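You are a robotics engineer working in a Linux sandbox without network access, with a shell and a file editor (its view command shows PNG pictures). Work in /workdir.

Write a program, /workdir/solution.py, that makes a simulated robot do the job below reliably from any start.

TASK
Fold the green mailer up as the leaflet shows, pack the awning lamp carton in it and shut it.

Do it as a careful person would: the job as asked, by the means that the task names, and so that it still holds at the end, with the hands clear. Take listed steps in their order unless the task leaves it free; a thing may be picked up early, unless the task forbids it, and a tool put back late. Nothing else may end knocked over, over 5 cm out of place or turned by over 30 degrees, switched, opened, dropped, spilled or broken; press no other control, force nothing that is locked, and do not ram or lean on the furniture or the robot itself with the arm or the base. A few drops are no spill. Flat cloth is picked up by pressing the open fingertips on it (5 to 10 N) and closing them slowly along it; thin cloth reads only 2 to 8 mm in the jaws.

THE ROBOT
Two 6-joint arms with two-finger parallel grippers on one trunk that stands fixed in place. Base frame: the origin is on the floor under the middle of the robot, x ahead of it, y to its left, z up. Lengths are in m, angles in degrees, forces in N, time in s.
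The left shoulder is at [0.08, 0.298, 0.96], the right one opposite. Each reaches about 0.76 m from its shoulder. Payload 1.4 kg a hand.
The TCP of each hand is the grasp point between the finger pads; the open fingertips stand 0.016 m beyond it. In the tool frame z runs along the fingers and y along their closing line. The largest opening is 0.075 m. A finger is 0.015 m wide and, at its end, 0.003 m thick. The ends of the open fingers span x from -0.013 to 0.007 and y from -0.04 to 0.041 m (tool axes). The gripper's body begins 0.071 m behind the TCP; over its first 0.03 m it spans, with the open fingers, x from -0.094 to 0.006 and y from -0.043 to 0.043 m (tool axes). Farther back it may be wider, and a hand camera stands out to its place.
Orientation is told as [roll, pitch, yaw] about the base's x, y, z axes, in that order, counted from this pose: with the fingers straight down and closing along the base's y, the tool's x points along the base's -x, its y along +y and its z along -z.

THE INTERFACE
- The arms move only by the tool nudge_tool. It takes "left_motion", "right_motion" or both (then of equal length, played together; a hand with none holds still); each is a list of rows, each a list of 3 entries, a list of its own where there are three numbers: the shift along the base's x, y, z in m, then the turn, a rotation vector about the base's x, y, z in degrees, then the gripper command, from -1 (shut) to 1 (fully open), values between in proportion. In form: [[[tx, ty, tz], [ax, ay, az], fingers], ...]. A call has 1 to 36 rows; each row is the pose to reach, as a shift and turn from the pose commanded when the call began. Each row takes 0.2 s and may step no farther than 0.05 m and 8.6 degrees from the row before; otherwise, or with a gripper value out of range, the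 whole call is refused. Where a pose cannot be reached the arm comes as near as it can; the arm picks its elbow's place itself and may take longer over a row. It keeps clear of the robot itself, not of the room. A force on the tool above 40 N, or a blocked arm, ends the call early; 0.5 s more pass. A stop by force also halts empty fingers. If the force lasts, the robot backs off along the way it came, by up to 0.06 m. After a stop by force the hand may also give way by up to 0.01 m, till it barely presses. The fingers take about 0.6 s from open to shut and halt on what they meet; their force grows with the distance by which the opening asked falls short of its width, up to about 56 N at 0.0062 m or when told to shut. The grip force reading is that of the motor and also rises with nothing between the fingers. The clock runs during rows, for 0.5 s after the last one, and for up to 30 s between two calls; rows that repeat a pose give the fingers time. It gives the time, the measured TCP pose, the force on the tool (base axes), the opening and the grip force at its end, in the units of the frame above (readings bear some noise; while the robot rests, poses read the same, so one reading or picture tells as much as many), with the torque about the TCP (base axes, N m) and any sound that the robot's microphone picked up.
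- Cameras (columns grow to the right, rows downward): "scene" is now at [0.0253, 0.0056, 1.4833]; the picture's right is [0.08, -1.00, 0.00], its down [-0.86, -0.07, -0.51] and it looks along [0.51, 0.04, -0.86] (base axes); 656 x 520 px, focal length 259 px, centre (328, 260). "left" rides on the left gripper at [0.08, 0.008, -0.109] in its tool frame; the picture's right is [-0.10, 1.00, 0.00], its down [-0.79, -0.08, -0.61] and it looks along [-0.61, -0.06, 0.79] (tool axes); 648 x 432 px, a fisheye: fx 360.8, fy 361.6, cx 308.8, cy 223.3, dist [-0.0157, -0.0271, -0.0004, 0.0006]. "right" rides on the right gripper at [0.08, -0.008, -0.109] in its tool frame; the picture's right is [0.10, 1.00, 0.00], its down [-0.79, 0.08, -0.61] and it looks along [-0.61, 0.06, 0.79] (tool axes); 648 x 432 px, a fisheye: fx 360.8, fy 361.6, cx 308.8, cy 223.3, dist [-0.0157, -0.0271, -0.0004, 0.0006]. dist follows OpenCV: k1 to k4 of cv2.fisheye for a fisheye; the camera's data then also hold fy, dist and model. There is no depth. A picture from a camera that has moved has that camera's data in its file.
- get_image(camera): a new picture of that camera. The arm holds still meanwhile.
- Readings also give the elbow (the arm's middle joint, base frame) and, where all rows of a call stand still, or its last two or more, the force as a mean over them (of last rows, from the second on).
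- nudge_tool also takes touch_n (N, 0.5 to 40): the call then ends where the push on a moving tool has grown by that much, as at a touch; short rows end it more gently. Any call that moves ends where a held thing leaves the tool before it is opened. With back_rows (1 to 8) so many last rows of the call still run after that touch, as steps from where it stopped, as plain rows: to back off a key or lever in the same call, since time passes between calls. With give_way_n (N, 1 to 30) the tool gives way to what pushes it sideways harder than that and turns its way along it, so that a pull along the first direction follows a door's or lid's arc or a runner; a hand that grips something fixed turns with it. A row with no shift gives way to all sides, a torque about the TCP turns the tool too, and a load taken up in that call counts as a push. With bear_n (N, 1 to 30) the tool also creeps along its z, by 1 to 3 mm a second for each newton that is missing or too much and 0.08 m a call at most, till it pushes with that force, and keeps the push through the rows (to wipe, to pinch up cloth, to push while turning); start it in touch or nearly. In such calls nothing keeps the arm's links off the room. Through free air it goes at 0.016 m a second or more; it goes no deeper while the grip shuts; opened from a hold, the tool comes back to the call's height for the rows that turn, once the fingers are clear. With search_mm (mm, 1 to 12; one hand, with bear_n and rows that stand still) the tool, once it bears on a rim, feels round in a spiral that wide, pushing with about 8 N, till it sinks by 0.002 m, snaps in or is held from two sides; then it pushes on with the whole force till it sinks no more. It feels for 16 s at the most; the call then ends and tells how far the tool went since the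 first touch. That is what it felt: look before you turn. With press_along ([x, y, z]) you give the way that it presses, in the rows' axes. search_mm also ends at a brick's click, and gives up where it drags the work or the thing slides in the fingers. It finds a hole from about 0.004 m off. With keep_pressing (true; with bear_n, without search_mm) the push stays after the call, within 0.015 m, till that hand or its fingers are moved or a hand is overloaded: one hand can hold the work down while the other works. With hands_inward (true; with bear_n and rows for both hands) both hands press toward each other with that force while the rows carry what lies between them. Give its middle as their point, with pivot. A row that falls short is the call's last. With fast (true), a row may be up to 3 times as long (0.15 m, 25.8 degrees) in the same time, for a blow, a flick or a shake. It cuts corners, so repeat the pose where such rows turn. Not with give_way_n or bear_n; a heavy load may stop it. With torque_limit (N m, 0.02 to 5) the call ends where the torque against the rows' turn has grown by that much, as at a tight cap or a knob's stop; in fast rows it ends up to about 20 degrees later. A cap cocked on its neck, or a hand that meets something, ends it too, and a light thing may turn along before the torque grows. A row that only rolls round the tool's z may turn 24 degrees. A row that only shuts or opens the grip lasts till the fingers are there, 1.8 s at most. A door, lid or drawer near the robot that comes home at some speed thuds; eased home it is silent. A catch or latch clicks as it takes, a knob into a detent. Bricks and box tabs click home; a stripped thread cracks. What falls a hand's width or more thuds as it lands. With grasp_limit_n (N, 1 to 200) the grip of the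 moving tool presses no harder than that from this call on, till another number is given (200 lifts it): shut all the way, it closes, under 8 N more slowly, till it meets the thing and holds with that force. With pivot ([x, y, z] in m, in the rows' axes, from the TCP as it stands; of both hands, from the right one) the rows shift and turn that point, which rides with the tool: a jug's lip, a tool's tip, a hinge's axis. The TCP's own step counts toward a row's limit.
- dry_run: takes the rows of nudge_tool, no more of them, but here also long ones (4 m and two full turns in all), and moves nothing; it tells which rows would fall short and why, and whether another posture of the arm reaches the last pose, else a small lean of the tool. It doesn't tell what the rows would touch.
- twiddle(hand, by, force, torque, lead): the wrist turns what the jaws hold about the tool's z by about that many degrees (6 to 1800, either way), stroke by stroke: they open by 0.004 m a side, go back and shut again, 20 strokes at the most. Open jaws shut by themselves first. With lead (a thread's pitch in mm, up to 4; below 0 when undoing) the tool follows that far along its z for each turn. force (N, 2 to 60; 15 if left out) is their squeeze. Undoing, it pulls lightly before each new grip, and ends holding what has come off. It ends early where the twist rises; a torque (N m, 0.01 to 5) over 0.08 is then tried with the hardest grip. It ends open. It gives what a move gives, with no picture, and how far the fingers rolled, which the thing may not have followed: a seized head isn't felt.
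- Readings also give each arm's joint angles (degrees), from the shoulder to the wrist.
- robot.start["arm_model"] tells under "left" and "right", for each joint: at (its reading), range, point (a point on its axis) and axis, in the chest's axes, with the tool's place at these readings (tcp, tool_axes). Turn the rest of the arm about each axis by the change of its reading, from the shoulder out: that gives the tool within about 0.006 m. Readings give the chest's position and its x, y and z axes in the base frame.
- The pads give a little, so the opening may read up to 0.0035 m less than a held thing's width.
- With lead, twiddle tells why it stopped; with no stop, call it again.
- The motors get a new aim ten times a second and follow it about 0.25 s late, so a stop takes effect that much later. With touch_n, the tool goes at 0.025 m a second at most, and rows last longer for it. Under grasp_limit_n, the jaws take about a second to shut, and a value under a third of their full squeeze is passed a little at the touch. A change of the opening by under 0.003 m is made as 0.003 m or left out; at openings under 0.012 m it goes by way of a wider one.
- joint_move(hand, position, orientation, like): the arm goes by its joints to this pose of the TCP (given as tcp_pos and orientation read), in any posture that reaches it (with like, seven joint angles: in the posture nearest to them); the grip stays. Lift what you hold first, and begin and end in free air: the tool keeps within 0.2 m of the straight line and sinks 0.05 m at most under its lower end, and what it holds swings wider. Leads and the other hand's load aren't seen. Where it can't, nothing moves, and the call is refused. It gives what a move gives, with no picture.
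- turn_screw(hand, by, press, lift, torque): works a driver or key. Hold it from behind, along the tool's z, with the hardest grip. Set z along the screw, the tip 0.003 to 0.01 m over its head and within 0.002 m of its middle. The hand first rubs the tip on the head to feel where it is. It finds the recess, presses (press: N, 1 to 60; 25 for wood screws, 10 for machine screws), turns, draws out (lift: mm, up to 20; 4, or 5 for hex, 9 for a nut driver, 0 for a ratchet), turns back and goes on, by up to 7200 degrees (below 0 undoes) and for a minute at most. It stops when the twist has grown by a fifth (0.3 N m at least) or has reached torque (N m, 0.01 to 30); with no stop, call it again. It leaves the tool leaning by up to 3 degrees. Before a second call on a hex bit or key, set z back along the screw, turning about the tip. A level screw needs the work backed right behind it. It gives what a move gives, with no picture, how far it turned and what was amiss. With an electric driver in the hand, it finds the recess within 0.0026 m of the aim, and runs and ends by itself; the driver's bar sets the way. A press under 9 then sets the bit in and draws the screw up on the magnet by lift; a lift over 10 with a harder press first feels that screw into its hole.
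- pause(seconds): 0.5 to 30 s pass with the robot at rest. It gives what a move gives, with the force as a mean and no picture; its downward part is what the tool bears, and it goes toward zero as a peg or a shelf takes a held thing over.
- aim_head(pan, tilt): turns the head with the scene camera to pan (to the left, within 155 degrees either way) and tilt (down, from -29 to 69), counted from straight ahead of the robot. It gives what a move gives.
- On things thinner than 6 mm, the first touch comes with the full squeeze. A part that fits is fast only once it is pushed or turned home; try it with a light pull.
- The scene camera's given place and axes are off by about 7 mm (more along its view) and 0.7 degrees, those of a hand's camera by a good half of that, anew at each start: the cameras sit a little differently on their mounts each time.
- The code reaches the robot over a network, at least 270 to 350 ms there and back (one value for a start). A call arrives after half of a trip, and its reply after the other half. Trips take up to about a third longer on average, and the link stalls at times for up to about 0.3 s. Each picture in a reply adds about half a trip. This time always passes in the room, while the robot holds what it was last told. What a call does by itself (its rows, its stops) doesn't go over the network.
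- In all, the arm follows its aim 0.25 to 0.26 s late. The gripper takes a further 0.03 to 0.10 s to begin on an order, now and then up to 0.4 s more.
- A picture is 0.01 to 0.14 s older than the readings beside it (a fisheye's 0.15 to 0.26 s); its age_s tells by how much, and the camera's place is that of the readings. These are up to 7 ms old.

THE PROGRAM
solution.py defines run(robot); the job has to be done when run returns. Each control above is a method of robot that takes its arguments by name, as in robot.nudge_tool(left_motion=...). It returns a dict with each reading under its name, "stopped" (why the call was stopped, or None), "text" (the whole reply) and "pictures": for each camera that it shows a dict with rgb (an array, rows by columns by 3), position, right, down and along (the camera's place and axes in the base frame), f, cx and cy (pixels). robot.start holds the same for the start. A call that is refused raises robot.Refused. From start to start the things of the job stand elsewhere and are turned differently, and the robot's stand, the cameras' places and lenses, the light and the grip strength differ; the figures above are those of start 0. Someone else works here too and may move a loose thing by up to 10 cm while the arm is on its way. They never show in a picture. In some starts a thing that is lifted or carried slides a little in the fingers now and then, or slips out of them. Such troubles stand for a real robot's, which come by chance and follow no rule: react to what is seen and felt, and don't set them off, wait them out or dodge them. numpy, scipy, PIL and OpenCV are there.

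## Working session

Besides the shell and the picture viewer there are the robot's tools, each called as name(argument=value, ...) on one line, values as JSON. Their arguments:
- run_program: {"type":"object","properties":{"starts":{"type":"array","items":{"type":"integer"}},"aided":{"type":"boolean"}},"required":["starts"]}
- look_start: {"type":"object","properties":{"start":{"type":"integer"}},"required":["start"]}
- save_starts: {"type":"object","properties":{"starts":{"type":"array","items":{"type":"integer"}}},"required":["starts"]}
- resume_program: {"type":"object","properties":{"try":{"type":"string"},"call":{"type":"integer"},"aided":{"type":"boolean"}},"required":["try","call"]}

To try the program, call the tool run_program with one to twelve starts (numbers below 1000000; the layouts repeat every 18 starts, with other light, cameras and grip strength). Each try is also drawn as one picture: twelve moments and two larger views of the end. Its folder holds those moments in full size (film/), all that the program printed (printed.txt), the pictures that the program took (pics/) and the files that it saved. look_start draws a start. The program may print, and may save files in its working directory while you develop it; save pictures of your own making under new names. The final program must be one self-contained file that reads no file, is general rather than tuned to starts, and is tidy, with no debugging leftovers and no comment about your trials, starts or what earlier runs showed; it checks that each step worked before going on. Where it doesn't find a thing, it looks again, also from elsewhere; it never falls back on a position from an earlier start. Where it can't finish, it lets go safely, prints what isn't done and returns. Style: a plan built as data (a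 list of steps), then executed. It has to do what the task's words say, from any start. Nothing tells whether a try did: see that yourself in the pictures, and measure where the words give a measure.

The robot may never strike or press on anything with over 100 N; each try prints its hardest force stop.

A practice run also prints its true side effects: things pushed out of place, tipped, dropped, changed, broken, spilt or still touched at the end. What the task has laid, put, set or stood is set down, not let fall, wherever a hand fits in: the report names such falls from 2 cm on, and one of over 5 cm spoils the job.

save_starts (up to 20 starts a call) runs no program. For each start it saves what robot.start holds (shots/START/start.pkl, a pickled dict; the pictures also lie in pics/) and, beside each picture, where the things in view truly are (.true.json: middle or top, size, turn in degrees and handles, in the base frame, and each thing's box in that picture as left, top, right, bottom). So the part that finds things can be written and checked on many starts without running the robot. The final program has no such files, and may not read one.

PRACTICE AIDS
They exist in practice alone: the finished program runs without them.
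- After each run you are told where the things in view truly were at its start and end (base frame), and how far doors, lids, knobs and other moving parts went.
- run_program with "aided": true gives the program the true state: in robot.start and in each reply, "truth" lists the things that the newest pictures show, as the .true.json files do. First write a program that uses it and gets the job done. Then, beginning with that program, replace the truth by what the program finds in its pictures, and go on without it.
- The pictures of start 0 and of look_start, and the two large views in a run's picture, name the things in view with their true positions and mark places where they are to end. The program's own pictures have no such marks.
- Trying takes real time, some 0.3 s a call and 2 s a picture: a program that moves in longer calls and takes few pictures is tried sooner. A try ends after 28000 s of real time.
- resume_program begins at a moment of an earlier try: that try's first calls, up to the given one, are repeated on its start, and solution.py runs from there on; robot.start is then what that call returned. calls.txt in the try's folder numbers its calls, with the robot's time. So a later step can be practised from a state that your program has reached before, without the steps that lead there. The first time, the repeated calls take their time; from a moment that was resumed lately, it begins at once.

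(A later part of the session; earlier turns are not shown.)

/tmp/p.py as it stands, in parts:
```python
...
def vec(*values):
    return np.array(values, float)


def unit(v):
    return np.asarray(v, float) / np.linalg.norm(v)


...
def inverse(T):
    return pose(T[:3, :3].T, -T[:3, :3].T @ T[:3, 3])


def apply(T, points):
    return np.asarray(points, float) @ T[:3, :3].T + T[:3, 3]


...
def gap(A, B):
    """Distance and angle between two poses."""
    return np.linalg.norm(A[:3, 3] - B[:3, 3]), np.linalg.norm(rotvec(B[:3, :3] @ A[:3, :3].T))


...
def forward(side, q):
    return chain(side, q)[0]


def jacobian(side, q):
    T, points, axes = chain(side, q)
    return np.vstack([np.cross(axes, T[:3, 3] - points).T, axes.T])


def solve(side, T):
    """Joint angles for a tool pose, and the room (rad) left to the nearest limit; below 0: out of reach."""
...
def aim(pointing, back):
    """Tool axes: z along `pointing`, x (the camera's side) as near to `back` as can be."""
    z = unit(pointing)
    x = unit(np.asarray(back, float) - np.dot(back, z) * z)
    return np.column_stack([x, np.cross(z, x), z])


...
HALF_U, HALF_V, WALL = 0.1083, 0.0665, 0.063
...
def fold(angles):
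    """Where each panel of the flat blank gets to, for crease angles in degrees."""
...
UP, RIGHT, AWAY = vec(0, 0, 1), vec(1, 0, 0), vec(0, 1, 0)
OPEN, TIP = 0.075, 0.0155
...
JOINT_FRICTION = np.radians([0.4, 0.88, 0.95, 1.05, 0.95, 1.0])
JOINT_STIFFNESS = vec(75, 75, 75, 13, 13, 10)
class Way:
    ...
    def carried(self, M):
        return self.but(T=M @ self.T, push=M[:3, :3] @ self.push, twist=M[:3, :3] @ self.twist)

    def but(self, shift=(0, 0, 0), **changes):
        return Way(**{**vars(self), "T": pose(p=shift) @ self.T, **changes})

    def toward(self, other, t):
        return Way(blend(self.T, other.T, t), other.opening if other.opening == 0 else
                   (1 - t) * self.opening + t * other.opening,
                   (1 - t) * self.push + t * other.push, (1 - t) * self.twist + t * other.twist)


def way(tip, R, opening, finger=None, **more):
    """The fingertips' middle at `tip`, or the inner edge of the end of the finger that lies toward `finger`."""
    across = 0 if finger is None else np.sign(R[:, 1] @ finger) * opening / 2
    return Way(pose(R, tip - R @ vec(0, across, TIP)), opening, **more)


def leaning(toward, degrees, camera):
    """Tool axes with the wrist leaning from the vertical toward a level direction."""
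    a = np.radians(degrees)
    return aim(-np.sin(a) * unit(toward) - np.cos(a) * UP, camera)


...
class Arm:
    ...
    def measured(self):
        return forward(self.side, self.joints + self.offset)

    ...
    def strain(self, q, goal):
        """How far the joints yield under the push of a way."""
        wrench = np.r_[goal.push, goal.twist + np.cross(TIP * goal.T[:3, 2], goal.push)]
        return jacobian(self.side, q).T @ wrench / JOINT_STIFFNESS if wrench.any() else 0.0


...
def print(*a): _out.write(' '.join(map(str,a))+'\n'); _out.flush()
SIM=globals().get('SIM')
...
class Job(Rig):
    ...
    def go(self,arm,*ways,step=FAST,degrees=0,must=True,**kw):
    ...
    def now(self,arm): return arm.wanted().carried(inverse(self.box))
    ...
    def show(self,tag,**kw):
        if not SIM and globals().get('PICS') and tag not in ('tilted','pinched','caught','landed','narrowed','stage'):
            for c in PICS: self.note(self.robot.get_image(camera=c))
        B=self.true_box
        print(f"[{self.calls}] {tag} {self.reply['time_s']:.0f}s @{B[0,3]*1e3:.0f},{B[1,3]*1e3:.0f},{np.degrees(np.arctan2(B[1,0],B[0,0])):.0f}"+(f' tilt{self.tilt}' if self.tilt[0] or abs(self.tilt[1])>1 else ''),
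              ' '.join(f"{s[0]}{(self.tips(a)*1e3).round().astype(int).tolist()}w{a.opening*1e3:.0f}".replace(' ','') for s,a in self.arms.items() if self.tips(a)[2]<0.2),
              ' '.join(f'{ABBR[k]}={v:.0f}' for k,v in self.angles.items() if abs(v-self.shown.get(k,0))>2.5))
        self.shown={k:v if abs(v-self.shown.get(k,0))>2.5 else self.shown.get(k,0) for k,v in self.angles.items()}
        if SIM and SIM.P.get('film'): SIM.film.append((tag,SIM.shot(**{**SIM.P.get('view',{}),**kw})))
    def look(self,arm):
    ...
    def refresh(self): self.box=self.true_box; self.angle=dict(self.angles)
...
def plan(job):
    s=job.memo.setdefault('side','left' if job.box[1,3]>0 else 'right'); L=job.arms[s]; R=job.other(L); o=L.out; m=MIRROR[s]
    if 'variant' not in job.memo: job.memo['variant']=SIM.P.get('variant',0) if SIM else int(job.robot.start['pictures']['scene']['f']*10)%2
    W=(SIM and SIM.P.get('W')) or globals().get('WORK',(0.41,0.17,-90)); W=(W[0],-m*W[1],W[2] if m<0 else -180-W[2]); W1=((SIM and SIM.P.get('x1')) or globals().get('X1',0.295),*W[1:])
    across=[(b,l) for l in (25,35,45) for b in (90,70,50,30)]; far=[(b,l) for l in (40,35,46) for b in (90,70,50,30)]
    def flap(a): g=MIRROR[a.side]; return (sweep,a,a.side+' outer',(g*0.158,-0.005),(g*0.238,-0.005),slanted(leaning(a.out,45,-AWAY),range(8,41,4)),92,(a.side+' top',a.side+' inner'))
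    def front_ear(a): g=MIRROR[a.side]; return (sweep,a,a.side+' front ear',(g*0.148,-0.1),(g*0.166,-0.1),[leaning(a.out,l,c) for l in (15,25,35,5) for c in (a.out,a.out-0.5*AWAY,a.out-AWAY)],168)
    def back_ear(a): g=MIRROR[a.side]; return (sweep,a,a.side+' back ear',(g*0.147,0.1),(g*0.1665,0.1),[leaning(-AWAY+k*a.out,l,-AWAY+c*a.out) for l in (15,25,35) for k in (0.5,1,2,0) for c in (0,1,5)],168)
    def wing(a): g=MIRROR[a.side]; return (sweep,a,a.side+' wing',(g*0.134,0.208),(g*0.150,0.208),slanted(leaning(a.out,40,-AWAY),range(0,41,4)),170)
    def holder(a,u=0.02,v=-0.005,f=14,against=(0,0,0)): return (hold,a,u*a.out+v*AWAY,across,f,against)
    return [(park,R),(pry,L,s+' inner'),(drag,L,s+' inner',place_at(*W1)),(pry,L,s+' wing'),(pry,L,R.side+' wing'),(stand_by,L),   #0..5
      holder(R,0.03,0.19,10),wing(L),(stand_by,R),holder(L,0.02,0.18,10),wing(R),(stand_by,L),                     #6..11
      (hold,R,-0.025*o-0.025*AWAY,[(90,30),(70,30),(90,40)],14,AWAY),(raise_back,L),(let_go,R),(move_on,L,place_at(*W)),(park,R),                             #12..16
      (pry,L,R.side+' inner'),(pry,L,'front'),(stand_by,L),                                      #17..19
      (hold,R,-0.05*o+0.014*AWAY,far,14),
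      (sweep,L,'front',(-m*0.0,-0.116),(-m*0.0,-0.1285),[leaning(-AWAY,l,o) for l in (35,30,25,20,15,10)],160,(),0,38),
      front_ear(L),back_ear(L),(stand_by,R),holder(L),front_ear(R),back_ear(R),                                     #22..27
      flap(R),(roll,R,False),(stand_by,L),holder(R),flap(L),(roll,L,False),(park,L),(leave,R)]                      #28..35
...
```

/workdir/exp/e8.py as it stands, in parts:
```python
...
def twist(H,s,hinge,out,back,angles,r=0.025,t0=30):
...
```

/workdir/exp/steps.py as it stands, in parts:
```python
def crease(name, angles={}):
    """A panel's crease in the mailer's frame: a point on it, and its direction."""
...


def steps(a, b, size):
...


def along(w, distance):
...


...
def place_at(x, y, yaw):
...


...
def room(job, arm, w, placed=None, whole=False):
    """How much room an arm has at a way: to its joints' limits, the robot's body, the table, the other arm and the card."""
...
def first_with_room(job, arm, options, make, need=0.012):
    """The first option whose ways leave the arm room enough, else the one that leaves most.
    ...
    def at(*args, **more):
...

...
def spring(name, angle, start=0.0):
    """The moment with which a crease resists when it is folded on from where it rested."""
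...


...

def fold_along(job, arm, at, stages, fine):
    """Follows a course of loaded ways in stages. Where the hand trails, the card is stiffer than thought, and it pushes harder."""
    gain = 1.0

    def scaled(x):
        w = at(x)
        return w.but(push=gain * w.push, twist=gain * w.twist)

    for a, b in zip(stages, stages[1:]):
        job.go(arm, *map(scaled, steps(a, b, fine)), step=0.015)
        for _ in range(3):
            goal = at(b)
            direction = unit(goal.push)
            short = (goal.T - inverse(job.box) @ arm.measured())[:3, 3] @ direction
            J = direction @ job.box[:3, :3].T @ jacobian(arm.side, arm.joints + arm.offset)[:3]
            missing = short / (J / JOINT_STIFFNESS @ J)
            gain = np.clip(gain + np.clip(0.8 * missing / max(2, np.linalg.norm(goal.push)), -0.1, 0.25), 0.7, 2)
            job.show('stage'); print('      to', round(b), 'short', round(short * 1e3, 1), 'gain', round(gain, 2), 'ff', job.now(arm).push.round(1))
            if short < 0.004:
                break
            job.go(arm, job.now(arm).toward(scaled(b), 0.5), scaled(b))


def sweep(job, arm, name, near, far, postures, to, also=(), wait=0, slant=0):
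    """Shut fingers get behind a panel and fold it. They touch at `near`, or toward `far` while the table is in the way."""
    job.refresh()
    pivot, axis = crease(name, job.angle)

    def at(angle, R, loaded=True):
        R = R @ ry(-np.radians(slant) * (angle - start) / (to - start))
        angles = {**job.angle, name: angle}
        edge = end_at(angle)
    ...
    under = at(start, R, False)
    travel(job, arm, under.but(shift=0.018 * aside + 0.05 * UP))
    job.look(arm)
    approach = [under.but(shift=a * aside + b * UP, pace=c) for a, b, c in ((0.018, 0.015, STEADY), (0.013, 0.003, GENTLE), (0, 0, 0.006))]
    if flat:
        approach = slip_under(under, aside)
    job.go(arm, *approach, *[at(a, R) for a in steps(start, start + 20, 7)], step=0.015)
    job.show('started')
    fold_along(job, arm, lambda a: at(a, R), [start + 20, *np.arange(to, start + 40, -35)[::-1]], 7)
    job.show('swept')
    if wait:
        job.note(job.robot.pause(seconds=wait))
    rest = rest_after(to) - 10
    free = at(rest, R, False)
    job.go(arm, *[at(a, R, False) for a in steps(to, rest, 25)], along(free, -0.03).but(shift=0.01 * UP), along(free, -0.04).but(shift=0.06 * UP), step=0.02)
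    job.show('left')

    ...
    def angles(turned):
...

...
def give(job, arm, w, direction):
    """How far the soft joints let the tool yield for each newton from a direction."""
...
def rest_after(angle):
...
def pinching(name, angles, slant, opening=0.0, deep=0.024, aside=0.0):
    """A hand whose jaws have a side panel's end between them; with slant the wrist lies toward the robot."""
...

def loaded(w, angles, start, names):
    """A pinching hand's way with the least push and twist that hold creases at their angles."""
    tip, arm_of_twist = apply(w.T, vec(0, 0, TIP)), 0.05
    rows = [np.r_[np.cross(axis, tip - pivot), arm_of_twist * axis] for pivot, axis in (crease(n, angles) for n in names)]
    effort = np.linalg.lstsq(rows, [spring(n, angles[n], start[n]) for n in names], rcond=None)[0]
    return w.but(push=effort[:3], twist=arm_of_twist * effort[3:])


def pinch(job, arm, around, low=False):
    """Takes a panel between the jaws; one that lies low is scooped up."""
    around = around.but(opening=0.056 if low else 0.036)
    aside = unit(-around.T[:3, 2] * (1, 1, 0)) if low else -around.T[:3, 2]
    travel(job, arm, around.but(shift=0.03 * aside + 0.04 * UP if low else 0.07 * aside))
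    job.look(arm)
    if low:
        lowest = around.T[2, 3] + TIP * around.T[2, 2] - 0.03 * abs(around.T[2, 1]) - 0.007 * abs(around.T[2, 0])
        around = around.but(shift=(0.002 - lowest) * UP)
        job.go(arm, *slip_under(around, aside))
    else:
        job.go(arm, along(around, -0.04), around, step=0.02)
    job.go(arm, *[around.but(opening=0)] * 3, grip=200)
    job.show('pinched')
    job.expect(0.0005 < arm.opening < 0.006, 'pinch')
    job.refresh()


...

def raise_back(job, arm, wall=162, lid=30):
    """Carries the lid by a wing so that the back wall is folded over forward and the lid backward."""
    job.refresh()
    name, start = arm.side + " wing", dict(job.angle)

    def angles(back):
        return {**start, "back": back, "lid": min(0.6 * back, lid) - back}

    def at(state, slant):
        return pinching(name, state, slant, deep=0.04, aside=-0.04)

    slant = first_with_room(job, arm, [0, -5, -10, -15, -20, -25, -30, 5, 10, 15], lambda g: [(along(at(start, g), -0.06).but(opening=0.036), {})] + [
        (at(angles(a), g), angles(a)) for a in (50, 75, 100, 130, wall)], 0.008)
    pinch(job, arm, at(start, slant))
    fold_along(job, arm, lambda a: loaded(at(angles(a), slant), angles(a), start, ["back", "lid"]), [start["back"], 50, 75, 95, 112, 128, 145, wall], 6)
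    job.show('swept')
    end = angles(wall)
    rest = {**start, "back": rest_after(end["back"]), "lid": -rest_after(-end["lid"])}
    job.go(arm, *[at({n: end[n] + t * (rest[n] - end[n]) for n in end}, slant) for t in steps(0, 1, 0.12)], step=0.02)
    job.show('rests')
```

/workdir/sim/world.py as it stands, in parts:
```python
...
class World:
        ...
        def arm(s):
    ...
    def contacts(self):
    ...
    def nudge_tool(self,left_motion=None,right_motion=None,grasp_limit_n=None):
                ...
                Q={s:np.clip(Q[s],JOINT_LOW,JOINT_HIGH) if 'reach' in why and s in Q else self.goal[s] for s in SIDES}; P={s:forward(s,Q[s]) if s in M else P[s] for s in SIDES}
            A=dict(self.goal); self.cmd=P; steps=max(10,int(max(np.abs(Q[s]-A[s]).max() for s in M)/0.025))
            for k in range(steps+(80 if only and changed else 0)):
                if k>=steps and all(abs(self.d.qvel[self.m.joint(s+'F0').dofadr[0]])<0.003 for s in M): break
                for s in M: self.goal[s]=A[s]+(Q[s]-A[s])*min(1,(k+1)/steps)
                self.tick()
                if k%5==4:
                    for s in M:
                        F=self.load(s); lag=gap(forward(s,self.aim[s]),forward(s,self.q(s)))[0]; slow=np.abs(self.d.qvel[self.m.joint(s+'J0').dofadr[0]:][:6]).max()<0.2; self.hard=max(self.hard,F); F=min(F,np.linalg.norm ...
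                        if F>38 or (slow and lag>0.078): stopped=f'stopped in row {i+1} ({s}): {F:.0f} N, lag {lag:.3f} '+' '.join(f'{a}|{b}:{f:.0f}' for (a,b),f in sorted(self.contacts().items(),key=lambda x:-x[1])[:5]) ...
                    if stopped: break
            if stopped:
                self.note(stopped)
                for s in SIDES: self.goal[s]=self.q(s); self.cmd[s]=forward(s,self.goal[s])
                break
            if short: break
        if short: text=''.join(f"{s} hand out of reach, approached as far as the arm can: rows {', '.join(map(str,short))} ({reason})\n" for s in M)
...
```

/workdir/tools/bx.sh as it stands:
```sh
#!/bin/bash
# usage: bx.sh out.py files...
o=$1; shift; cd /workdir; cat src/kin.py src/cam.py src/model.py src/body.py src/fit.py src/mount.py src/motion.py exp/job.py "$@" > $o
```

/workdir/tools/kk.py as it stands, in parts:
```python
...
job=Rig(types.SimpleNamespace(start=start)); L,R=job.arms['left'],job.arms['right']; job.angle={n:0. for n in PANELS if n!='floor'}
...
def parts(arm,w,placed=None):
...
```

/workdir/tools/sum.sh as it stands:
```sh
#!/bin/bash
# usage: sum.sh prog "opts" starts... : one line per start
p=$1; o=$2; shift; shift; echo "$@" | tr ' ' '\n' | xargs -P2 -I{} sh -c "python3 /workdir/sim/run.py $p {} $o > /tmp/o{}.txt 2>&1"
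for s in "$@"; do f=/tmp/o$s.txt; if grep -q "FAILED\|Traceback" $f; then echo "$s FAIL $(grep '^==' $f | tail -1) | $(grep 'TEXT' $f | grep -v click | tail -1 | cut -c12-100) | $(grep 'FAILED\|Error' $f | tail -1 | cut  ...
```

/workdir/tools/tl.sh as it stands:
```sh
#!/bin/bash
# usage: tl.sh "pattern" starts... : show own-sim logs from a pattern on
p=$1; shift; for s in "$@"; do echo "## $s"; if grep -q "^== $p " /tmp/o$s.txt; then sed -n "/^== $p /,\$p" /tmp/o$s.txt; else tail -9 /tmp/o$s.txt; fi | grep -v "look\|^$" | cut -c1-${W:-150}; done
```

```bash
cd /workdir && cat > /tmp/k3.py <<'E'
exec(open('/workdir/tools/kk.py').read())
st={**job.angle,'left wing':92,'right wing':92,'left inner':18}
def ang(t,lid): b=162*t; return {**st,'back':b,'lid':min(0.6*b,lid)-b}
park0={a:a.aim.copy() for a in (L,R)}
for x,y in ((0.295,0.17),(0.35,0.17),(0.295,0.1)):
  job.box=place_at(x,y,-90); out=[]
  for u in (-0.05,-0.025,0.0,0.03):
   for b in (110,90,70,50):
    for l in (15,25,35):
      a=np.radians(b); c=np.sin(a)*L.out-np.cos(a)*AWAY; w=way(vec(u,-0.025,0.004),leaning(c,l,c),0); g=give(job,L,w,UP); w=w.but(push=-min(22,0.055/g)*UP)
      R.aim=park0[R]; r0=room(job,L,w,fold(ang(1,36))); q=solve('left',job.box@w.T)[0]; L.aim=q+L.strain(q,w.carried(job.box)); L.opening=0
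      if r0<0.005: continue
      best=max((round(float(min(room(job,R,pinching('right wing',ang(t,lid),s,deep=0.04,aside=-0.04),fold(ang(t,lid))) for t in (0,0.3,0.45,0.6,0.8,1))),3),s,lid) for s in (20,10,0,-10,-20) for lid in (25,40))
      if best[0]>0.006: out.append((round(float(g*1e3),1),u,b,l,round(float(r0),3),best))
  print(x,y); [print('  ',o) for o in sorted(out)[:8]]
E
python3 /tmp/k3.py
```

```text
0.295 0.17
0.35 0.17
0.295 0.1
```

```bash
cd /workdir && cat > /tmp/k4.py <<'E'
exec(open('/workdir/tools/kk.py').read())
st={**job.angle,'left wing':92,'right wing':92,'left inner':18}
def ang(t,lid): b=162*t; return {**st,'back':b,'lid':min(0.6*b,lid)-b}
job.box=place_at(0.295,0.17,-90)
for s in (15,0):
  for t in (0,0.3,0.6,1): print(s,t,parts(R,pinching('right wing',ang(t,30),s,deep=0.04,aside=-0.04),fold(ang(t,30))))
for b,l in ((90,15),(90,30),(60,15),(30,15),(0,10)):
  a=np.radians(b); c=np.sin(a)*L.out-np.cos(a)*AWAY; w=way(vec(-0.02,-0.025,0.004),leaning(c,l,c),0); print(b,l,round(give(job,L,w,UP)*1e3,1),parts(L,w,fold(ang(1,36))))
E
python3 /tmp/k4.py
```

```text
15 0 (array([ 44.,  84., -76., -17.,  12.,  42.]), array([-0.044,  0.149,  0.067,  0.422,  0.012]))
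15 0.3 (array([ 54.,  44.,  -6., -66.,  36.,  45.]), array([0.137, 0.093, 0.094, 0.347, 0.015]))
15 0.6 (array([ 60.,  38.,   1., -64.,  39.,  51.]), array([0.129, 0.042, 0.107, 0.311, 0.015]))
15 1 (array([ 66.,  39.,  10., -69.,  41.,  59.]), array([ 0.123, -0.01 ,  0.064,  0.31 ,  0.015]))
0 0 (array([ 40.,  85., -76.,  -7.,   2.,  40.]), array([-0.104,  0.155,  0.056,  0.454,  0.021]))
0 0.3 (array([ 50.,  52., -26., -44.,  23.,  47.]), array([0.095, 0.111, 0.133, 0.36 , 0.009]))
0 0.6 (array([ 55.,  43., -14., -46.,  25.,  52.]), array([0.115, 0.067, 0.147, 0.331, 0.009]))
0 1 (array([ 60.,  41.,  -1., -55.,  27.,  58.]), array([0.138, 0.004, 0.104, 0.32 , 0.009]))
90 15 1.9 (array([-27.,  15.,  56., -77.,  13.,  63.]), array([0.077, 0.064, 0.057, 0.579, 0.037]))
90 30 2.2 (array([-15.,  14.,  61., -83.,  29.,  73.]), array([0.064, 0.064, 0.056, 0.621, 0.019]))
60 15 2.0 (array([-27.,  14.,  58., -84.,   8.,  32.]), array([0.071, 0.03 , 0.057, 0.58 , 0.031]))
30 15 2.1 (array([-28.,  13.,  59., -87.,   1.,   2.]), array([ 0.069, -0.014,  0.057,  0.579,  0.031]))
0 10 1.6 (array([-26.,  17.,  53., -79.,  -4., -26.]), array([ 0.083, -0.02 ,  0.055,  0.578,  0.025]))
```

```bash
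cd /workdir && python3 - <<'E'
p='/workdir/exp/steps.py'; t=open(p).read()
a=t.index('def loaded('); b=t.index('def pinch(')
t=t[:a]+t[b:]
t=t.replace('''    slant = first_with_room(job, arm, [0, -5, -10''','''    def loaded(back):
        """The push along the wall keeps the floor from sliding; the rest follows from the two creases' moments."""
        state = angles(back)
        w, (low, _), (high, _) = at(state, slant), crease("back", state), crease("lid", state)
        moments, up = [spring(n, state[n], start[n]) for n in ("back", "lid")], unit(high - low)
        push = (moments[0] - moments[1]) / WALL * np.cross(RIGHT, up) - np.interp(back, (55, 85, 110, 150), (0, 9, 8, 0)) * up
        return w.but(push=push, twist=(moments[1] - np.cross(apply(w.T, vec(0, 0, TIP)) - high, push)[0]) * RIGHT), np.cross(RIGHT, up)

    slant = first_with_room(job, arm, [0, -5, -10''')
t=t.replace('lambda a: loaded(at(angles(a), slant), angles(a), start, ["back", "lid"]), [start','loaded, [start')
a=t.index('def fold_along('); b=t.index('def sweep(')
t=t[:a]+'''def fold_along(job, arm, at, stages, fine):
    """Follows a course in stages; `at` gives a loaded way and the direction in which it advances.
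    Where the hand trails, the card is stiffer than thought, and it pushes harder."""
    gain = 1.0

    def scaled(x):
        w, onward = at(x)
        return w.but(push=w.push + (gain - 1) * (w.push @ onward) * onward)

    for a, b in zip(stages, stages[1:]):
        job.go(arm, *map(scaled, steps(a, b, fine)), step=0.015)
        for _ in range(3):
            goal, onward = at(b)
            short = (goal.T - inverse(job.box) @ arm.measured())[:3, 3] @ onward
            J = onward @ job.box[:3, :3].T @ jacobian(arm.side, arm.joints + arm.offset)[:3]
            missing = short / (J / JOINT_STIFFNESS @ J)
            gain = np.clip(gain + np.clip(0.8 * missing / max(3, goal.push @ onward), -0.05, 0.25), 0.8, 1.8)
            job.show('stage'); print('      to', round(b), 'short', round(short * 1e3, 1), 'gain', round(gain, 2), 'ff', job.now(arm).push.round(1), job.now(arm).twist.round(2))
            if short < 0.004:
                break
            job.go(arm, job.now(arm).toward(scaled(b), 0.5), scaled(b))


'''+t[b:]
t=t.replace("fold_along(job, arm, lambda a: at(a, R), [","fold_along(job, arm, lambda a: (at(a, R), unit(at(a, R).push)), [")
open(p,'w').write(t)
E
tools/bx.sh /tmp/p.py exp/steps.py exp/m5.py; tools/sum.sh /tmp/p.py "film=0 st=w place=[0.295,0.17,-90] range=[12,17]" 7 13; tools/tl.sh 13 7 13
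```

```text
7 FAIL == 13 raise_back left  | stopped in row 2 (left): 10 N, lag 0.079 L wing|L1:47 L wing|L4:46 L wing|L5:10 L wing|L2 | [17] FAILED stopped 34s @287,175,-86 tilt(1, 2) l[-94,108,99]w2 r[22,-19,9]w0 back=75 lid=-40
13 FAIL == 13 raise_back left  | stopped in row 2 (left): 9 N, lag 0.081 L wing|L4:49 L wing|L1:48 L wing|L2:9 L wing|L5:8 | [14] FAILED stopped 28s @288,174,-88 tilt(2, 3) l[-96,123,94]w2 r[24,-23,9]w0 back=60 lid=-32
## 7
== 13 raise_back left 
   option 1 of 10 0.007
[11] pinched 24s @297,171,-91 l[-96,168,15]w2 r[24,-23,6]w0 
[12] stage 27s @297,172,-90 l[-96,133,81]w2 r[23,-22,6]w0 back=50 lid=-21
      to 50 short -0.8 gain 0.95 ff [-0.  -2.4  2. ] [-0.2 -0.   0. ]
[13] stage 28s @294,173,-89 l[-96,112,92]w2 r[23,-22,6]w0 back=72 lid=-43
      to 75 short -2.7 gain 0.9 ff [-0.  -5.5 -4.7] [-0.16  0.    0.  ]
[14] stage 30s @293,174,-88 l[-96,96,95]w2 r[23,-21,6]w0 back=88 lid=-57
      to 95 short -0.6 gain 0.89 ff [ 0.  -3.9 -9. ] [-0.04 -0.    0.  ]
[15] stage 32s @293,174,-88 l[-96,92,97]w2 r[23,-21,6]w0 
      to 112 short 12.7 gain 1.11 ff [ 0.  -2.1 -9. ] [0. 0. 0.]
[16] stage 33s @292,174,-88 l[-96,93,97]w2 r[23,-21,6]w0 
      to 112 short 12.4 gain 1.32 ff [-0.  -3.3 -9.5] [0. 0. 0.]
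   TEXT 17 stopped in row 2 (left): 10 N, lag 0.079 L wing|L1:47 L wing|L4:46 L wing|L5:10 L wing|L2:9 floor|table:9 W[13.8  0.2  8.6  0.3  1.8  0.4]
[17] FAILED stopped 34s @287,175,-86 tilt(1, 2) l[-94,108,99]w2 r[22,-19,9]w0 back=75 lid=-40
sim 34 real 5 {'k': 1.11, 'mu_f': 0.61, 'mu_c': 0.48, 'sett': 0.58}
## 13
== 13 raise_back left 
   option 1 of 10 0.007
[11] pinched 22s @296,171,-90 l[-96,168,15]w2 r[26,-25,6]w0 
[12] stage 24s @295,171,-90 l[-96,135,79]w2 r[25,-24,6]w0 back=48 lid=-19
      to 50 short 0.8 gain 1.1 ff [-0.  -2.4  2. ] [-0.2  0.   0. ]
[13] stage 26s @292,173,-89 l[-96,114,91]w2 r[25,-24,6]w0 back=70 lid=-41
      to 75 short -0.1 gain 1.1 ff [ 0.  -6.1 -4.6] [-0.16  0.    0.  ]
   TEXT 14 stopped in row 2 (left): 9 N, lag 0.081 L wing|L4:49 L wing|L1:48 L wing|L2:9 L wing|L5:8 floor|table:7 W[19.4  0.5  5.7  0.2  2.6  0.2]
[14] FAILED stopped 28s @288,174,-88 tilt(2, 3) l[-96,123,94]w2 r[24,-23,9]w0 back=60 lid=-32
sim 28 real 4 {'k': 1.23, 'mu_f': 0.6, 'mu_c': 0.48, 'sett': 0.59}
```

```bash
cd /workdir && python3 - <<'E'
p='/workdir/exp/job.py'; t=open(p).read()
t=t.replace("        self.shown={k:v if","        if SIM and SIM.P.get('contacts'): print('      ',' '.join(f'{a}|{b}:{f:.1f}' for (a,b),f in sorted(SIM.contacts().items(),key=lambda x:-x[1])[:12] if f>0.4 and 'carton' not in a).replace('left','L').replace('right','R'))\n        self.shown={k:v if")
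open(p,'w').write(t)
E
tools/bx.sh /tmp/p.py exp/steps.py exp/m5.py; tools/sum.sh /tmp/p.py "film=0 contacts=1 st=w place=[0.295,0.17,-90] range=[12,17]" 7 >/dev/null; W=220 tools/tl.sh 13 7 | sed -n '8,20p'
```

```text
      to 50 short -0.8 gain 0.95 ff [-0.  -2.4  2. ] [-0.2 -0.   0. ]
[13] stage 28s @294,173,-89 l[-96,112,92]w2 r[23,-22,6]w0 back=72 lid=-43
       L wing|L4:35.0 L wing|L1:34.1 L wing|L5:20.4 L wing|L2:15.6 floor|table:7.5 floor|R1:7.0 floor|R4:6.9 L outer|table:4.5 front|table:3.0 R outer|table:2.6 L front ear|table:1.0
      to 75 short -2.7 gain 0.9 ff [-0.  -5.5 -4.7] [-0.16  0.    0.  ]
[14] stage 30s @293,174,-88 l[-96,96,95]w2 r[23,-21,6]w0 back=88 lid=-57
       L wing|L1:46.9 L wing|L4:46.1 L wing|L5:9.5 L wing|L2:9.5 floor|table:7.7 floor|R1:4.9 floor|R4:4.8 L outer|table:4.6 front|table:2.5 R outer|table:2.3 L front ear|table:0.6
      to 95 short -0.6 gain 0.89 ff [ 0.  -3.9 -9. ] [-0.04 -0.    0.  ]
[15] stage 32s @293,174,-88 l[-96,92,97]w2 r[23,-21,6]w0 
       L wing|L1:34.9 L wing|L4:34.8 L wing|L2:18.1 L wing|L5:18.0 floor|table:8.4 floor|R1:6.1 floor|R4:5.8 L outer|table:4.8 front|table:3.0 R outer|table:2.8 L front ear|table:0.4
      to 112 short 12.7 gain 1.11 ff [ 0.  -2.1 -9. ] [0. 0. 0.]
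[16] stage 33s @292,174,-88 l[-96,93,97]w2 r[23,-21,6]w0 
       L wing|L1:49.1 L wing|L4:48.6 floor|table:8.9 L wing|L2:8.2 L wing|L5:8.0 floor|R1:6.1 floor|R4:5.7 L outer|table:5.3 front|table:3.1 R outer|table:2.8
      to 112 short 12.4 gain 1.32 ff [-0.  -3.3 -9.5] [0. 0. 0.]
```

```bash
cd /workdir && python3 - <<'E'
p='/workdir/exp/steps.py'; t=open(p).read()
t=t.replace('''        push = (moments[0] - moments[1]) / WALL * np.cross(RIGHT, up) - np.interp(back, (55, 85, 110, 150), (0, 9, 8, 0)) * up
''','''        onward = np.cross(RIGHT, up)
        push = (moments[0] - moments[1]) / WALL * onward - np.interp(back, (55, 80, 95, 120), (0, 5, 5, 0)) * up
''').replace('''push)[0]) * RIGHT), np.cross(RIGHT, up)''','''push)[0]) * RIGHT).but(push=push + np.interp(back, (50, 90, 130, wall), (0, 2.2, 2.2, 0)) * -AWAY), onward''')
t=t.replace("-0.05, 0.25), 0.8, 1.8)","0, 0.25), 0.8, 1.8)")
open(p,'w').write(t)
E
tools/bx.sh /tmp/p.py exp/steps.py exp/m5.py; tools/sum.sh /tmp/p.py "film=0 st=w place=[0.295,0.17,-90] range=[12,17]" 7 13; tools/tl.sh 13 7 13
```

```text
7 FAIL == 13 raise_back left  | left hand out of reach, approached as far as the arm can: rows 1 (left: the arm would mee | [18] FAILED stopped 36s @278,172,-85 l[-96,45,66]w2 r[24,-8,6]w0 
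13 FAIL == 13 raise_back left  | stopped in row 2 (left): 10 N, lag 0.078 L wing|L1:47 L wing|L4:46 L wing|L2:9 L wing|L5: | [14] FAILED stopped 28s @288,175,-87 tilt(2, 3) l[-95,121,94]w2 r[24,-23,9]w0 back=63 lid=-35
## 7
== 13 raise_back left 
   option 1 of 10 0.007
[11] pinched 24s @297,171,-91 l[-96,168,15]w2 r[24,-23,6]w0 
[12] stage 27s @297,172,-90 l[-96,133,81]w2 r[23,-22,6]w0 back=50 lid=-21
      to 50 short -0.8 gain 1.0 ff [-0.  -2.4  2. ] [-0.2 -0.   0. ]
[13] stage 28s @294,173,-89 l[-96,109,93]w2 r[23,-22,6]w0 back=75 lid=-46
      to 75 short -5.7 gain 1.0 ff [-0.  -6.6 -2.8] [-0.2 -0.   0. ]
[14] stage 30s @292,174,-88 l[-96,88,94]w2 r[23,-21,6]w0 back=95 lid=-67
      to 95 short -9.2 gain 1.0 ff [-0.  -6.9 -5.4] [-0.14 -0.    0.  ]
[15] stage 32s @291,174,-87 l[-96,68,89]w2 r[23,-21,6]w0 back=115 lid=-87
      to 112 short -14.1 gain 1.0 ff [-0.  -7.1 -3.7] [-0.22 -0.    0.  ]
[16] stage 33s @287,174,-86 l[-96,52,77]w2 r[23,-18,6]w0 back=132 lid=-105
      to 128 short -18.9 gain 1.0 ff [-0.  -7.5 -4.1] [-0.24  0.    0.  ]
[17] stage 34s @280,172,-85 l[-96,43,66]w2 r[24,-10,6]w0 back=144 lid=-119 LBE=-12 RBE=-11
      to 145 short -16.3 gain 1.0 ff [-0.  -5.5 -6.1] [-0.18 -0.    0.  ]
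   TEXT 18 left hand out of reach, approached as far as the arm can: rows 1 (left: the arm would meet the robot's body)
[18] FAILED stopped 36s @278,172,-85 l[-96,45,66]w2 r[24,-8,6]w0 
sim 36 real 6 {'k': 1.11, 'mu_f': 0.61, 'mu_c': 0.48, 'sett': 0.58}
## 13
== 13 raise_back left 
   option 1 of 10 0.007
[11] pinched 22s @296,171,-90 l[-96,168,15]w2 r[26,-25,6]w0 
[12] stage 24s @295,171,-90 l[-96,135,79]w2 r[25,-24,6]w0 back=48 lid=-19
      to 50 short 0.8 gain 1.1 ff [-0.  -2.4  2. ] [-0.2  0.   0. ]
[13] stage 26s @292,173,-89 l[-96,111,92]w2 r[25,-24,6]w0 back=73 lid=-44
      to 75 short -3.3 gain 1.1 ff [ 0.  -7.1 -2.6] [-0.2 -0.   0. ]
   TEXT 14 stopped in row 2 (left): 10 N, lag 0.078 L wing|L1:47 L wing|L4:46 L wing|L2:9 L wing|L5:9 floor|table:7 W[19.4  0.5  4.9  0.2  2.6  0.2]
[14] FAILED stopped 28s @288,175,-87 tilt(2, 3) l[-95,121,94]w2 r[24,-23,9]w0 back=63 lid=-35
sim 28 real 4 {'k': 1.23, 'mu_f': 0.6, 'mu_c': 0.48, 'sett': 0.59}
```

```bash
cd /workdir && python3 - <<'E'
p='/workdir/exp/steps.py'; t=open(p).read()
a=t.index('def raise_back(')
t=t[:a]+'''def by_the_wing(arm, angles):
    return pinching(arm.side + " wing", angles, 0, deep=0.04, aside=-0.04)


def take_wing(job, arm):
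    job.refresh()
    pinch(job, arm, by_the_wing(arm, job.angle))


def raise_back(job, arm, stages, lid=48):
    """Carries the lid by a wing so that the back wall is folded over forward and the lid backward."""
    job.look(arm)
    start = dict(job.angle)

    def angles(back):
        return {**start, "back": back, "lid": min(0.65 * back, lid) - back}

    def loaded(back):
        """A push along the wall keeps the floor from sliding; the rest follows from the two creases' moments."""
        state = angles(back)
        w, (low, _), (high, _) = by_the_wing(arm, state), crease("back", state), crease("lid", state)
        moments, up = [spring(n, state[n], start[n]) for n in ("back", "lid")], unit(high - low)
        onward = np.cross(RIGHT, up)
        push = (moments[0] - moments[1]) / WALL * onward - np.interp(back, (55, 80, 95, 120), (0, 5, 5, 0)) * up
        twist = (moments[1] - np.cross(apply(w.T, vec(0, 0, TIP)) - high, push)[0]) * RIGHT
        return w.but(push=push - np.interp(back, (60, 90, 115, 140), (0, 1.8, 1.8, 0)) * AWAY, twist=twist), onward

    fold_along(job, arm, loaded, [start["back"], *stages], 5)
    job.show('swept')
    end = angles(stages[-1])
    rest = {**end, "back": rest_after(end["back"]), "lid": -rest_after(-end["lid"])}
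    job.go(arm, *[by_the_wing(arm, {n: end[n] + t * (rest[n] - end[n]) for n in end}) for t in steps(0, 1, 0.12)], step=0.02)
    job.show('rests')
'''
open(p,'w').write(t)
p='/workdir/exp/m5.py'; t=open(p).read()
a=t.index("      (hold,R,-0.025*o"); b=t.index("      (pry,L,R.side+' inner')")
t=t[:a]+'''      Z,(take_wing,L),(raise_back,L,[45,70]),(let_go,R),(shift_to,L,place_at(0.37,*W[1:])),                             #12..16
      Z,(raise_back,L,[75,95,112,128,145,162]),(let_go,R),(move_on,L,place_at(*W)),(park,R),                             #17..21
'''+t[b:]
t=t.replace("    return [(park,R)","    Z=(hold,R,-0.025*o-0.025*AWAY,[(90,30),(70,30),(90,40)],14,AWAY)\n    return [(park,R)")
open(p,'w').write(t)
E
tools/bx.sh /tmp/p.py exp/steps.py exp/m5.py; tools/sum.sh /tmp/p.py "film=0 st=w place=[0.295,0.17,-90] range=[12,22]" 7 13; tools/tl.sh 14 7 13
```

```text
7 FAIL == 18 raise_back left  | stopped in row 4 (left): 9 N, lag 0.078 L wing|L1:47 L wing|L4:47 L wing|L5:9 L wing|L2:9 | [23] FAILED stopped 46s @358,174,-86 tilt(1, 2) l[-95,99,103]w2 r[23,-21,9]w0 
13 FAIL == 18 raise_back left  | stopped in row 3 (left): 8 N, lag 0.080 L wing|L1:47 L wing|L4:47 L wing|L2:9 L wing|L5:9 | [23] FAILED stopped 44s @360,173,-87 tilt(1, 2) l[-95,106,102]w2 r[25,-23,9]w0 back=68 lid=-21 LO=-3
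## 7
== 14 raise_back left 
[13] stage 27s @298,175,-90 l[-96,138,76]w2 r[25,-19,6]w0 back=46 lid=-18
      to 45 short -0.4 gain 1.0 ff [ 0.  -2.1  2.1] [-0.19 -0.    0.  ]
[14] stage 29s @296,175,-90 l[-96,106,96]w2 r[24,-19,6]w0 back=70 lid=-26
      to 70 short -2.3 gain 1.0 ff [ 0.  -5.1 -1.5] [-0.22  0.    0.  ]
[14] swept 29s @296,175,-90 l[-96,106,96]w2 r[24,-19,6]w0 
[15] rests 32s @298,174,-90 l[-96,148,64]w2 r[24,-19,6]w0 back=34 lid=-8
== 15 let_go right 
== 16 shift_to left 
[17] dragged 35s @367,170,-91 l[-96,149,63]w2 r[29,-92,124]w0 
== 17 hold right 
[20] holds 41s @368,170,-91 l[-96,149,64]w2 r[25,-25,6]w0 
== 18 raise_back left 
[22] stage 44s @366,171,-90 l[-97,98,99]w2 r[24,-24,6]w0 back=77 lid=-30
      to 75 short -2.4 gain 1.0 ff [-0.  -5.7 -2.9] [-0.22 -0.    0.  ]
   TEXT 23 stopped in row 4 (left): 9 N, lag 0.078 L wing|L1:47 L wing|L4:47 L wing|L5:9 L wing|L2:9 floor|table:7 W[18.6  1.1  3.9 -0.1  2.2  0. ]
[23] FAILED stopped 46s @358,174,-86 tilt(1, 2) l[-95,99,103]w2 r[23,-21,9]w0 
sim 46 real 7 {'k': 1.11, 'mu_f': 0.61, 'mu_c': 0.48, 'sett': 0.58}
## 13
== 14 raise_back left 
[13] stage 25s @297,172,-90 l[-96,139,75]w2 r[25,-24,6]w0 back=45 lid=-16
      to 45 short 0.5 gain 1.1 ff [ 0.  -2.1  2.1] [-0.19 -0.    0.  ]
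[14] stage 27s @294,174,-89 l[-96,110,95]w2 r[25,-24,6]w0 back=66 lid=-22
      to 70 short -0.3 gain 1.1 ff [ 0.  -5.6 -1.4] [-0.22  0.    0.  ]
[14] swept 27s @294,174,-89 l[-96,110,95]w2 r[25,-24,6]w0 
[15] rests 30s @295,173,-90 l[-96,150,62]w2 r[25,-24,6]w0 back=31 lid=-6
== 15 let_go right 
== 16 shift_to left 
[17] dragged 34s @367,168,-91 l[-96,150,62]w2 r[24,-98,125]w0 
== 17 hold right 
[20] holds 40s @368,169,-91 l[-96,150,62]w2 r[26,-25,6]w0 
== 18 raise_back left 
[22] stage 43s @366,170,-90 l[-96,101,98]w2 r[25,-25,6]w0 back=74 lid=-27
      to 75 short 0.0 gain 1.0 ff [-0.  -5.7 -2.9] [-0.22  0.    0.  ]
   TEXT 23 stopped in row 3 (left): 8 N, lag 0.080 L wing|L1:47 L wing|L4:47 L wing|L2:9 L wing|L5:9 floor|table:7 W[19.3  0.3  3.3 -0.   2.2  0.2]
[23] FAILED stopped 44s @360,173,-87 tilt(1, 2) l[-95,106,102]w2 r[25,-23,9]w0 back=68 lid=-21 LO=-3
sim 44 real 6 {'k': 1.23, 'mu_f': 0.6, 'mu_c': 0.48, 'sett': 0.59}
```

```bash
cd /workdir && cat > /tmp/k4.py <<'E'
exec(open('/workdir/tools/kk.py').read())
st={**job.angle,'left wing':92,'right wing':92}
for x in (0.295,0.37):
 job.box=place_at(x,0.17,-90)
 for psi in (30,48):
  for sl in (0,20):
    A={**st,'back':90,'lid':psi-90}; w=pinching('left wing',A,sl,deep=0.04,aside=-0.04); q=solve('left',job.box@w.T)[0]; J=jacobian('left',q)[:3]; C=J/JOINT_STIFFNESS@J.T
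    q2=solve('left',job.box@pinching('left wing',{**st,'back':95,'lid':psi-95},sl,deep=0.04,aside=-0.04).T)[0]
    print(x,psi,sl,np.degrees(q).round(),'Cxx,Cxz,Czz',(C[[0,0,2],[0,2,2]]*1e3).round(1),'band',(J@(np.sign(q2-q)*JOINT_FRICTION)*1e3).round(),'couple',(J@(jacobian('left',q)[3:].T@job.box[:3,:3]@vec(-0.2,0,0)/JOINT_STIFFNESS)*1e3).round())
E
python3 /tmp/k4.py; grep -h "blocked" runs/*/log.txt | cut -c1-200 | head -8
```

```text
0.295 30 0 [ -8.   3.  45. -78.  -6.  -7.] Cxx,Cxz,Czz [6.  3.3 2.8] band [-0. -0.  1.] couple [-5.  0. -3.]
0.295 30 20 [ -11.   -5.   67. -111.  -10.   -6.] Cxx,Cxz,Czz [4.7 4.2 4.3] band [-8.  1. -3.] couple [-4.  0. -4.]
0.295 48 0 [ -11.   -9.   66. -104.  -10.   -7.] Cxx,Cxz,Czz [4.7 4.1 4.2] band [-8.  1. -3.] couple [-4.  0. -4.]
0.295 48 20 [ -14.    3.   85. -156.  -15.   -5.] Cxx,Cxz,Czz [3.2 3.7 5.1] band [-2.  0.  4.] couple [-3.  1. -4.]
0.37 30 0 [ -7.  18.  27. -75.  -5.  -6.] Cxx,Cxz,Czz [5.9 3.4 3.6] band [-0. -1.  2.] couple [-5.  0. -3.]
0.37 30 20 [  -8.   10.   51. -111.   -8.   -4.] Cxx,Cxz,Czz [4.7 4.4 5.1] band [-1. -1.  3.] couple [-4.  0. -4.]
0.37 48 0 [  -8.    7.   51. -105.   -8.   -5.] Cxx,Cxz,Czz [4.8 4.3 4.9] band [-1. -1.  3.] couple [-4.  0. -4.]
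0.37 48 20 [ -10.   14.   69. -151.  -11.   -3.] Cxx,Cxz,Czz [3.2 4.  6. ] band [-2. -0.  5.] couple [-3.  0. -5.]
STOPPED stopped in row 6 (right hand): the arm was blocked (hand on something outside); the commanded pose is now the measured one
TEXT ['stops so far: 1', 'stopped in row 6 (right hand): the arm was blocked (hand on something outside); the commanded pose is now the measured one']
STOPPED stopped in row 6 (right hand): the arm was blocked (hand on something outside); the commanded pose is now the measured one
TEXT ['stops so far: 1', 'stopped in row 6 (right hand): the arm was blocked (hand on something outside); the commanded pose is now the measured one']
STOPPED stopped in row 6 (right hand): the arm was blocked (hand on something outside); the commanded pose is now the measured one
TEXT ['stops so far: 1', 'stopped in row 6 (right hand): the arm was blocked (hand on something outside); the commanded pose is now the measured one']
STOPPED stopped in row 6 (right hand): the arm was blocked (hand on something outside); the commanded pose is now the measured one
TEXT ['stops so far: 1', 'stopped in row 6 (right hand): the arm was blocked (hand on something outside); the commanded pose is now the measured one']
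```

```bash
cd /workdir && python3 - <<'E'
p='/workdir/exp/steps.py'; t=open(p).read()
a=t.index('def by_the_wing(')
t=t[:a]+'''def raise_back(job, arm, stages=(45, 70, 95, 120, 140, 162), lid=32):
    """Carries the lid by a wing so that the back wall is folded over forward and the lid backward."""
    job.refresh()
    start = dict(job.angle)

    def angles(back):
        return {**start, "back": back, "lid": min(0.6 * back, lid) - back}

    def at(state, slant):
        return pinching(arm.side + " wing", state, slant, deep=0.04, aside=-0.04)

    def loaded(back):
        state = angles(back)
        w, (low, _), (high, _) = at(state, slant), crease("back", state), crease("lid", state)
        moments, onward = [spring(n, state[n], start[n]) for n in ("back", "lid")], np.cross(RIGHT, unit(high - low))
        push = (moments[0] - moments[1]) / WALL * onward
        twist = (moments[1] - np.cross(apply(w.T, vec(0, 0, TIP)) - high, push)[0]) * RIGHT
        return w.but(push=push - np.interp(back, (60, 90, 115, 140), (0, 1, 1, 0)) * AWAY, twist=twist), onward

    slant = first_with_room(job, arm, range(-21, 10, 3), lambda g: [(along(at(start, g), -0.07).but(opening=0.036), {}), (at(start, g).but(shift=0.01 * UP), {})] + [
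        (at(angles(a), g), angles(a)) for a in stages], 0.005)
    pinch(job, arm, at(start, slant))
    fold_along(job, arm, loaded, [start["back"], *stages], 4)
    job.show('swept')
    end = angles(stages[-1])
    rest = {**end, "back": rest_after(end["back"]), "lid": -rest_after(-end["lid"])}
    job.go(arm, *[at({n: end[n] + t * (rest[n] - end[n]) for n in end}, slant) for t in steps(0, 1, 0.12)], step=0.02)
    job.show('rests')
'''
open(p,'w').write(t)
p='/workdir/exp/m5.py'; t=open(p).read()
a=t.index("      Z,(take_wing"); b=t.index("      (pry,L,R.side+' inner')")
t=t[:a]+'''      Z,(raise_back,L),(let_go,R),(move_on,L,place_at(*W)),(park,R),                             #12..16
'''+t[b:]
open(p,'w').write(t)
p='/workdir/sim/world.py'; t=open(p).read()
t=t.replace("self.hard=max(self.hard,F);","self.hard=max(self.hard,F); self.lag=max(getattr(self,'lag',0),lag);")
open(p,'w').write(t)
p='/workdir/exp/steps.py'; t=open(p).read()
t=t.replace("job.now(arm).twist.round(2))\n","'lag', round(gap(arm.command, forward(arm.side, arm.joints))[0], 3))\n")
open(p,'w').write(t)
E
tools/bx.sh /tmp/p.py exp/steps.py exp/m5.py; tools/sum.sh /tmp/p.py "film=0 st=w place=[0.295,0.17,-90] range=[12,17]" 7 13; tools/tl.sh 13 7 13
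```

```text
7 FAIL == 13 raise_back left  | left hand out of reach, approached as far as the arm can: rows 4 (left: the arm would mee | [17] FAILED stopped 37s @271,172,-84 l[-96,41,63]w2 r[26,-6,6]w0 back=149 lid=-122 LBE=-17 RBE=-16
13 FAIL == 13 raise_back left  | left hand out of reach, approached as far as the arm can: rows 6 (left: the arm would mee | [17] FAILED stopped 36s @266,172,-85 l[-96,36,48]w2 r[25,-5,6]w0 back=163 lid=-139 flap=-3 LBE=-81 RBE=-81
## 7
== 13 raise_back left 
   option 4 of 11 0.006
[11] pinched 23s @296,170,-90 l[-96,168,16]w2 r[24,-25,6]w0 
[12] stage 26s @296,171,-90 l[-96,139,76]w2 r[24,-24,6]w0 back=45 lid=-18
      to 45 short -0.8 gain 1.0 ff [ 0.  -2.1  2.1] lag 0.011
[13] stage 29s @293,172,-88 l[-96,115,92]w2 r[24,-23,6]w0 back=68 lid=-36
      to 70 short -3.8 gain 1.0 ff [ 0.  -4.1  1.4] lag 0.034
[14] stage 31s @290,173,-88 l[-96,92,96]w2 r[24,-23,6]w0 back=90 lid=-59
      to 95 short -5.9 gain 1.0 ff [-0.  -6.1 -0.4] lag 0.049
[15] stage 33s @288,174,-87 l[-96,65,90]w2 r[24,-22,6]w0 back=115 lid=-84
      to 120 short -7.0 gain 1.0 ff [ 0.  -6.3 -3.1] lag 0.056
[16] stage 35s @281,173,-85 l[-96,43,72]w2 r[24,-15,6]w0 back=140 lid=-112 LBE=-9 RBE=-9
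      to 140 short -16.2 gain 1.0 ff [-0.  -4.6 -5.5] lag 0.038
   TEXT 17 left hand out of reach, approached as far as the arm can: rows 4 (left: the arm would meet the robot's body)
[17] FAILED stopped 37s @271,172,-84 l[-96,41,63]w2 r[26,-6,6]w0 back=149 lid=-122 LBE=-17 RBE=-16
sim 37 real 6 {'k': 1.11, 'mu_f': 0.61, 'mu_c': 0.48, 'sett': 0.58}
## 13
== 13 raise_back left 
   option 4 of 11 0.006
[11] pinched 22s @295,171,-90 l[-96,168,15]w2 r[26,-25,6]w0 
[12] stage 25s @295,171,-90 l[-96,140,74]w2 r[25,-25,6]w0 back=43 lid=-16
      to 45 short 0.5 gain 1.06 ff [ 0.  -2.1  2.1] lag 0.015
[13] stage 27s @292,172,-89 l[-96,117,91]w2 r[25,-24,6]w0 back=66 lid=-35
      to 70 short -0.9 gain 1.06 ff [ 0.  -4.4  1.5] lag 0.04
[14] stage 29s @288,173,-88 l[-96,95,96]w2 r[25,-24,6]w0 back=87 lid=-56
      to 95 short -1.6 gain 1.06 ff [ 0.  -6.5 -0.5] lag 0.056
[15] stage 32s @287,174,-87 l[-96,66,89]w2 r[25,-23,6]w0 back=114 lid=-84
      to 120 short -3.4 gain 1.06 ff [ 0.  -6.6 -3.4] lag 0.062
[16] stage 34s @276,172,-85 l[-96,43,70]w2 r[24,-15,6]w0 back=141 lid=-114 LBE=-10 RBE=-10
      to 140 short -17.4 gain 1.06 ff [-0.  -4.9 -5.9] lag 0.039
   TEXT 17 left hand out of reach, approached as far as the arm can: rows 6 (left: the arm would meet the robot's body)
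[17] FAILED stopped 36s @266,172,-85 l[-96,36,48]w2 r[25,-5,6]w0 back=163 lid=-139 flap=-3 LBE=-81 RBE=-81
sim 36 real 6 {'k': 1.23, 'mu_f': 0.6, 'mu_c': 0.48, 'sett': 0.59}
```

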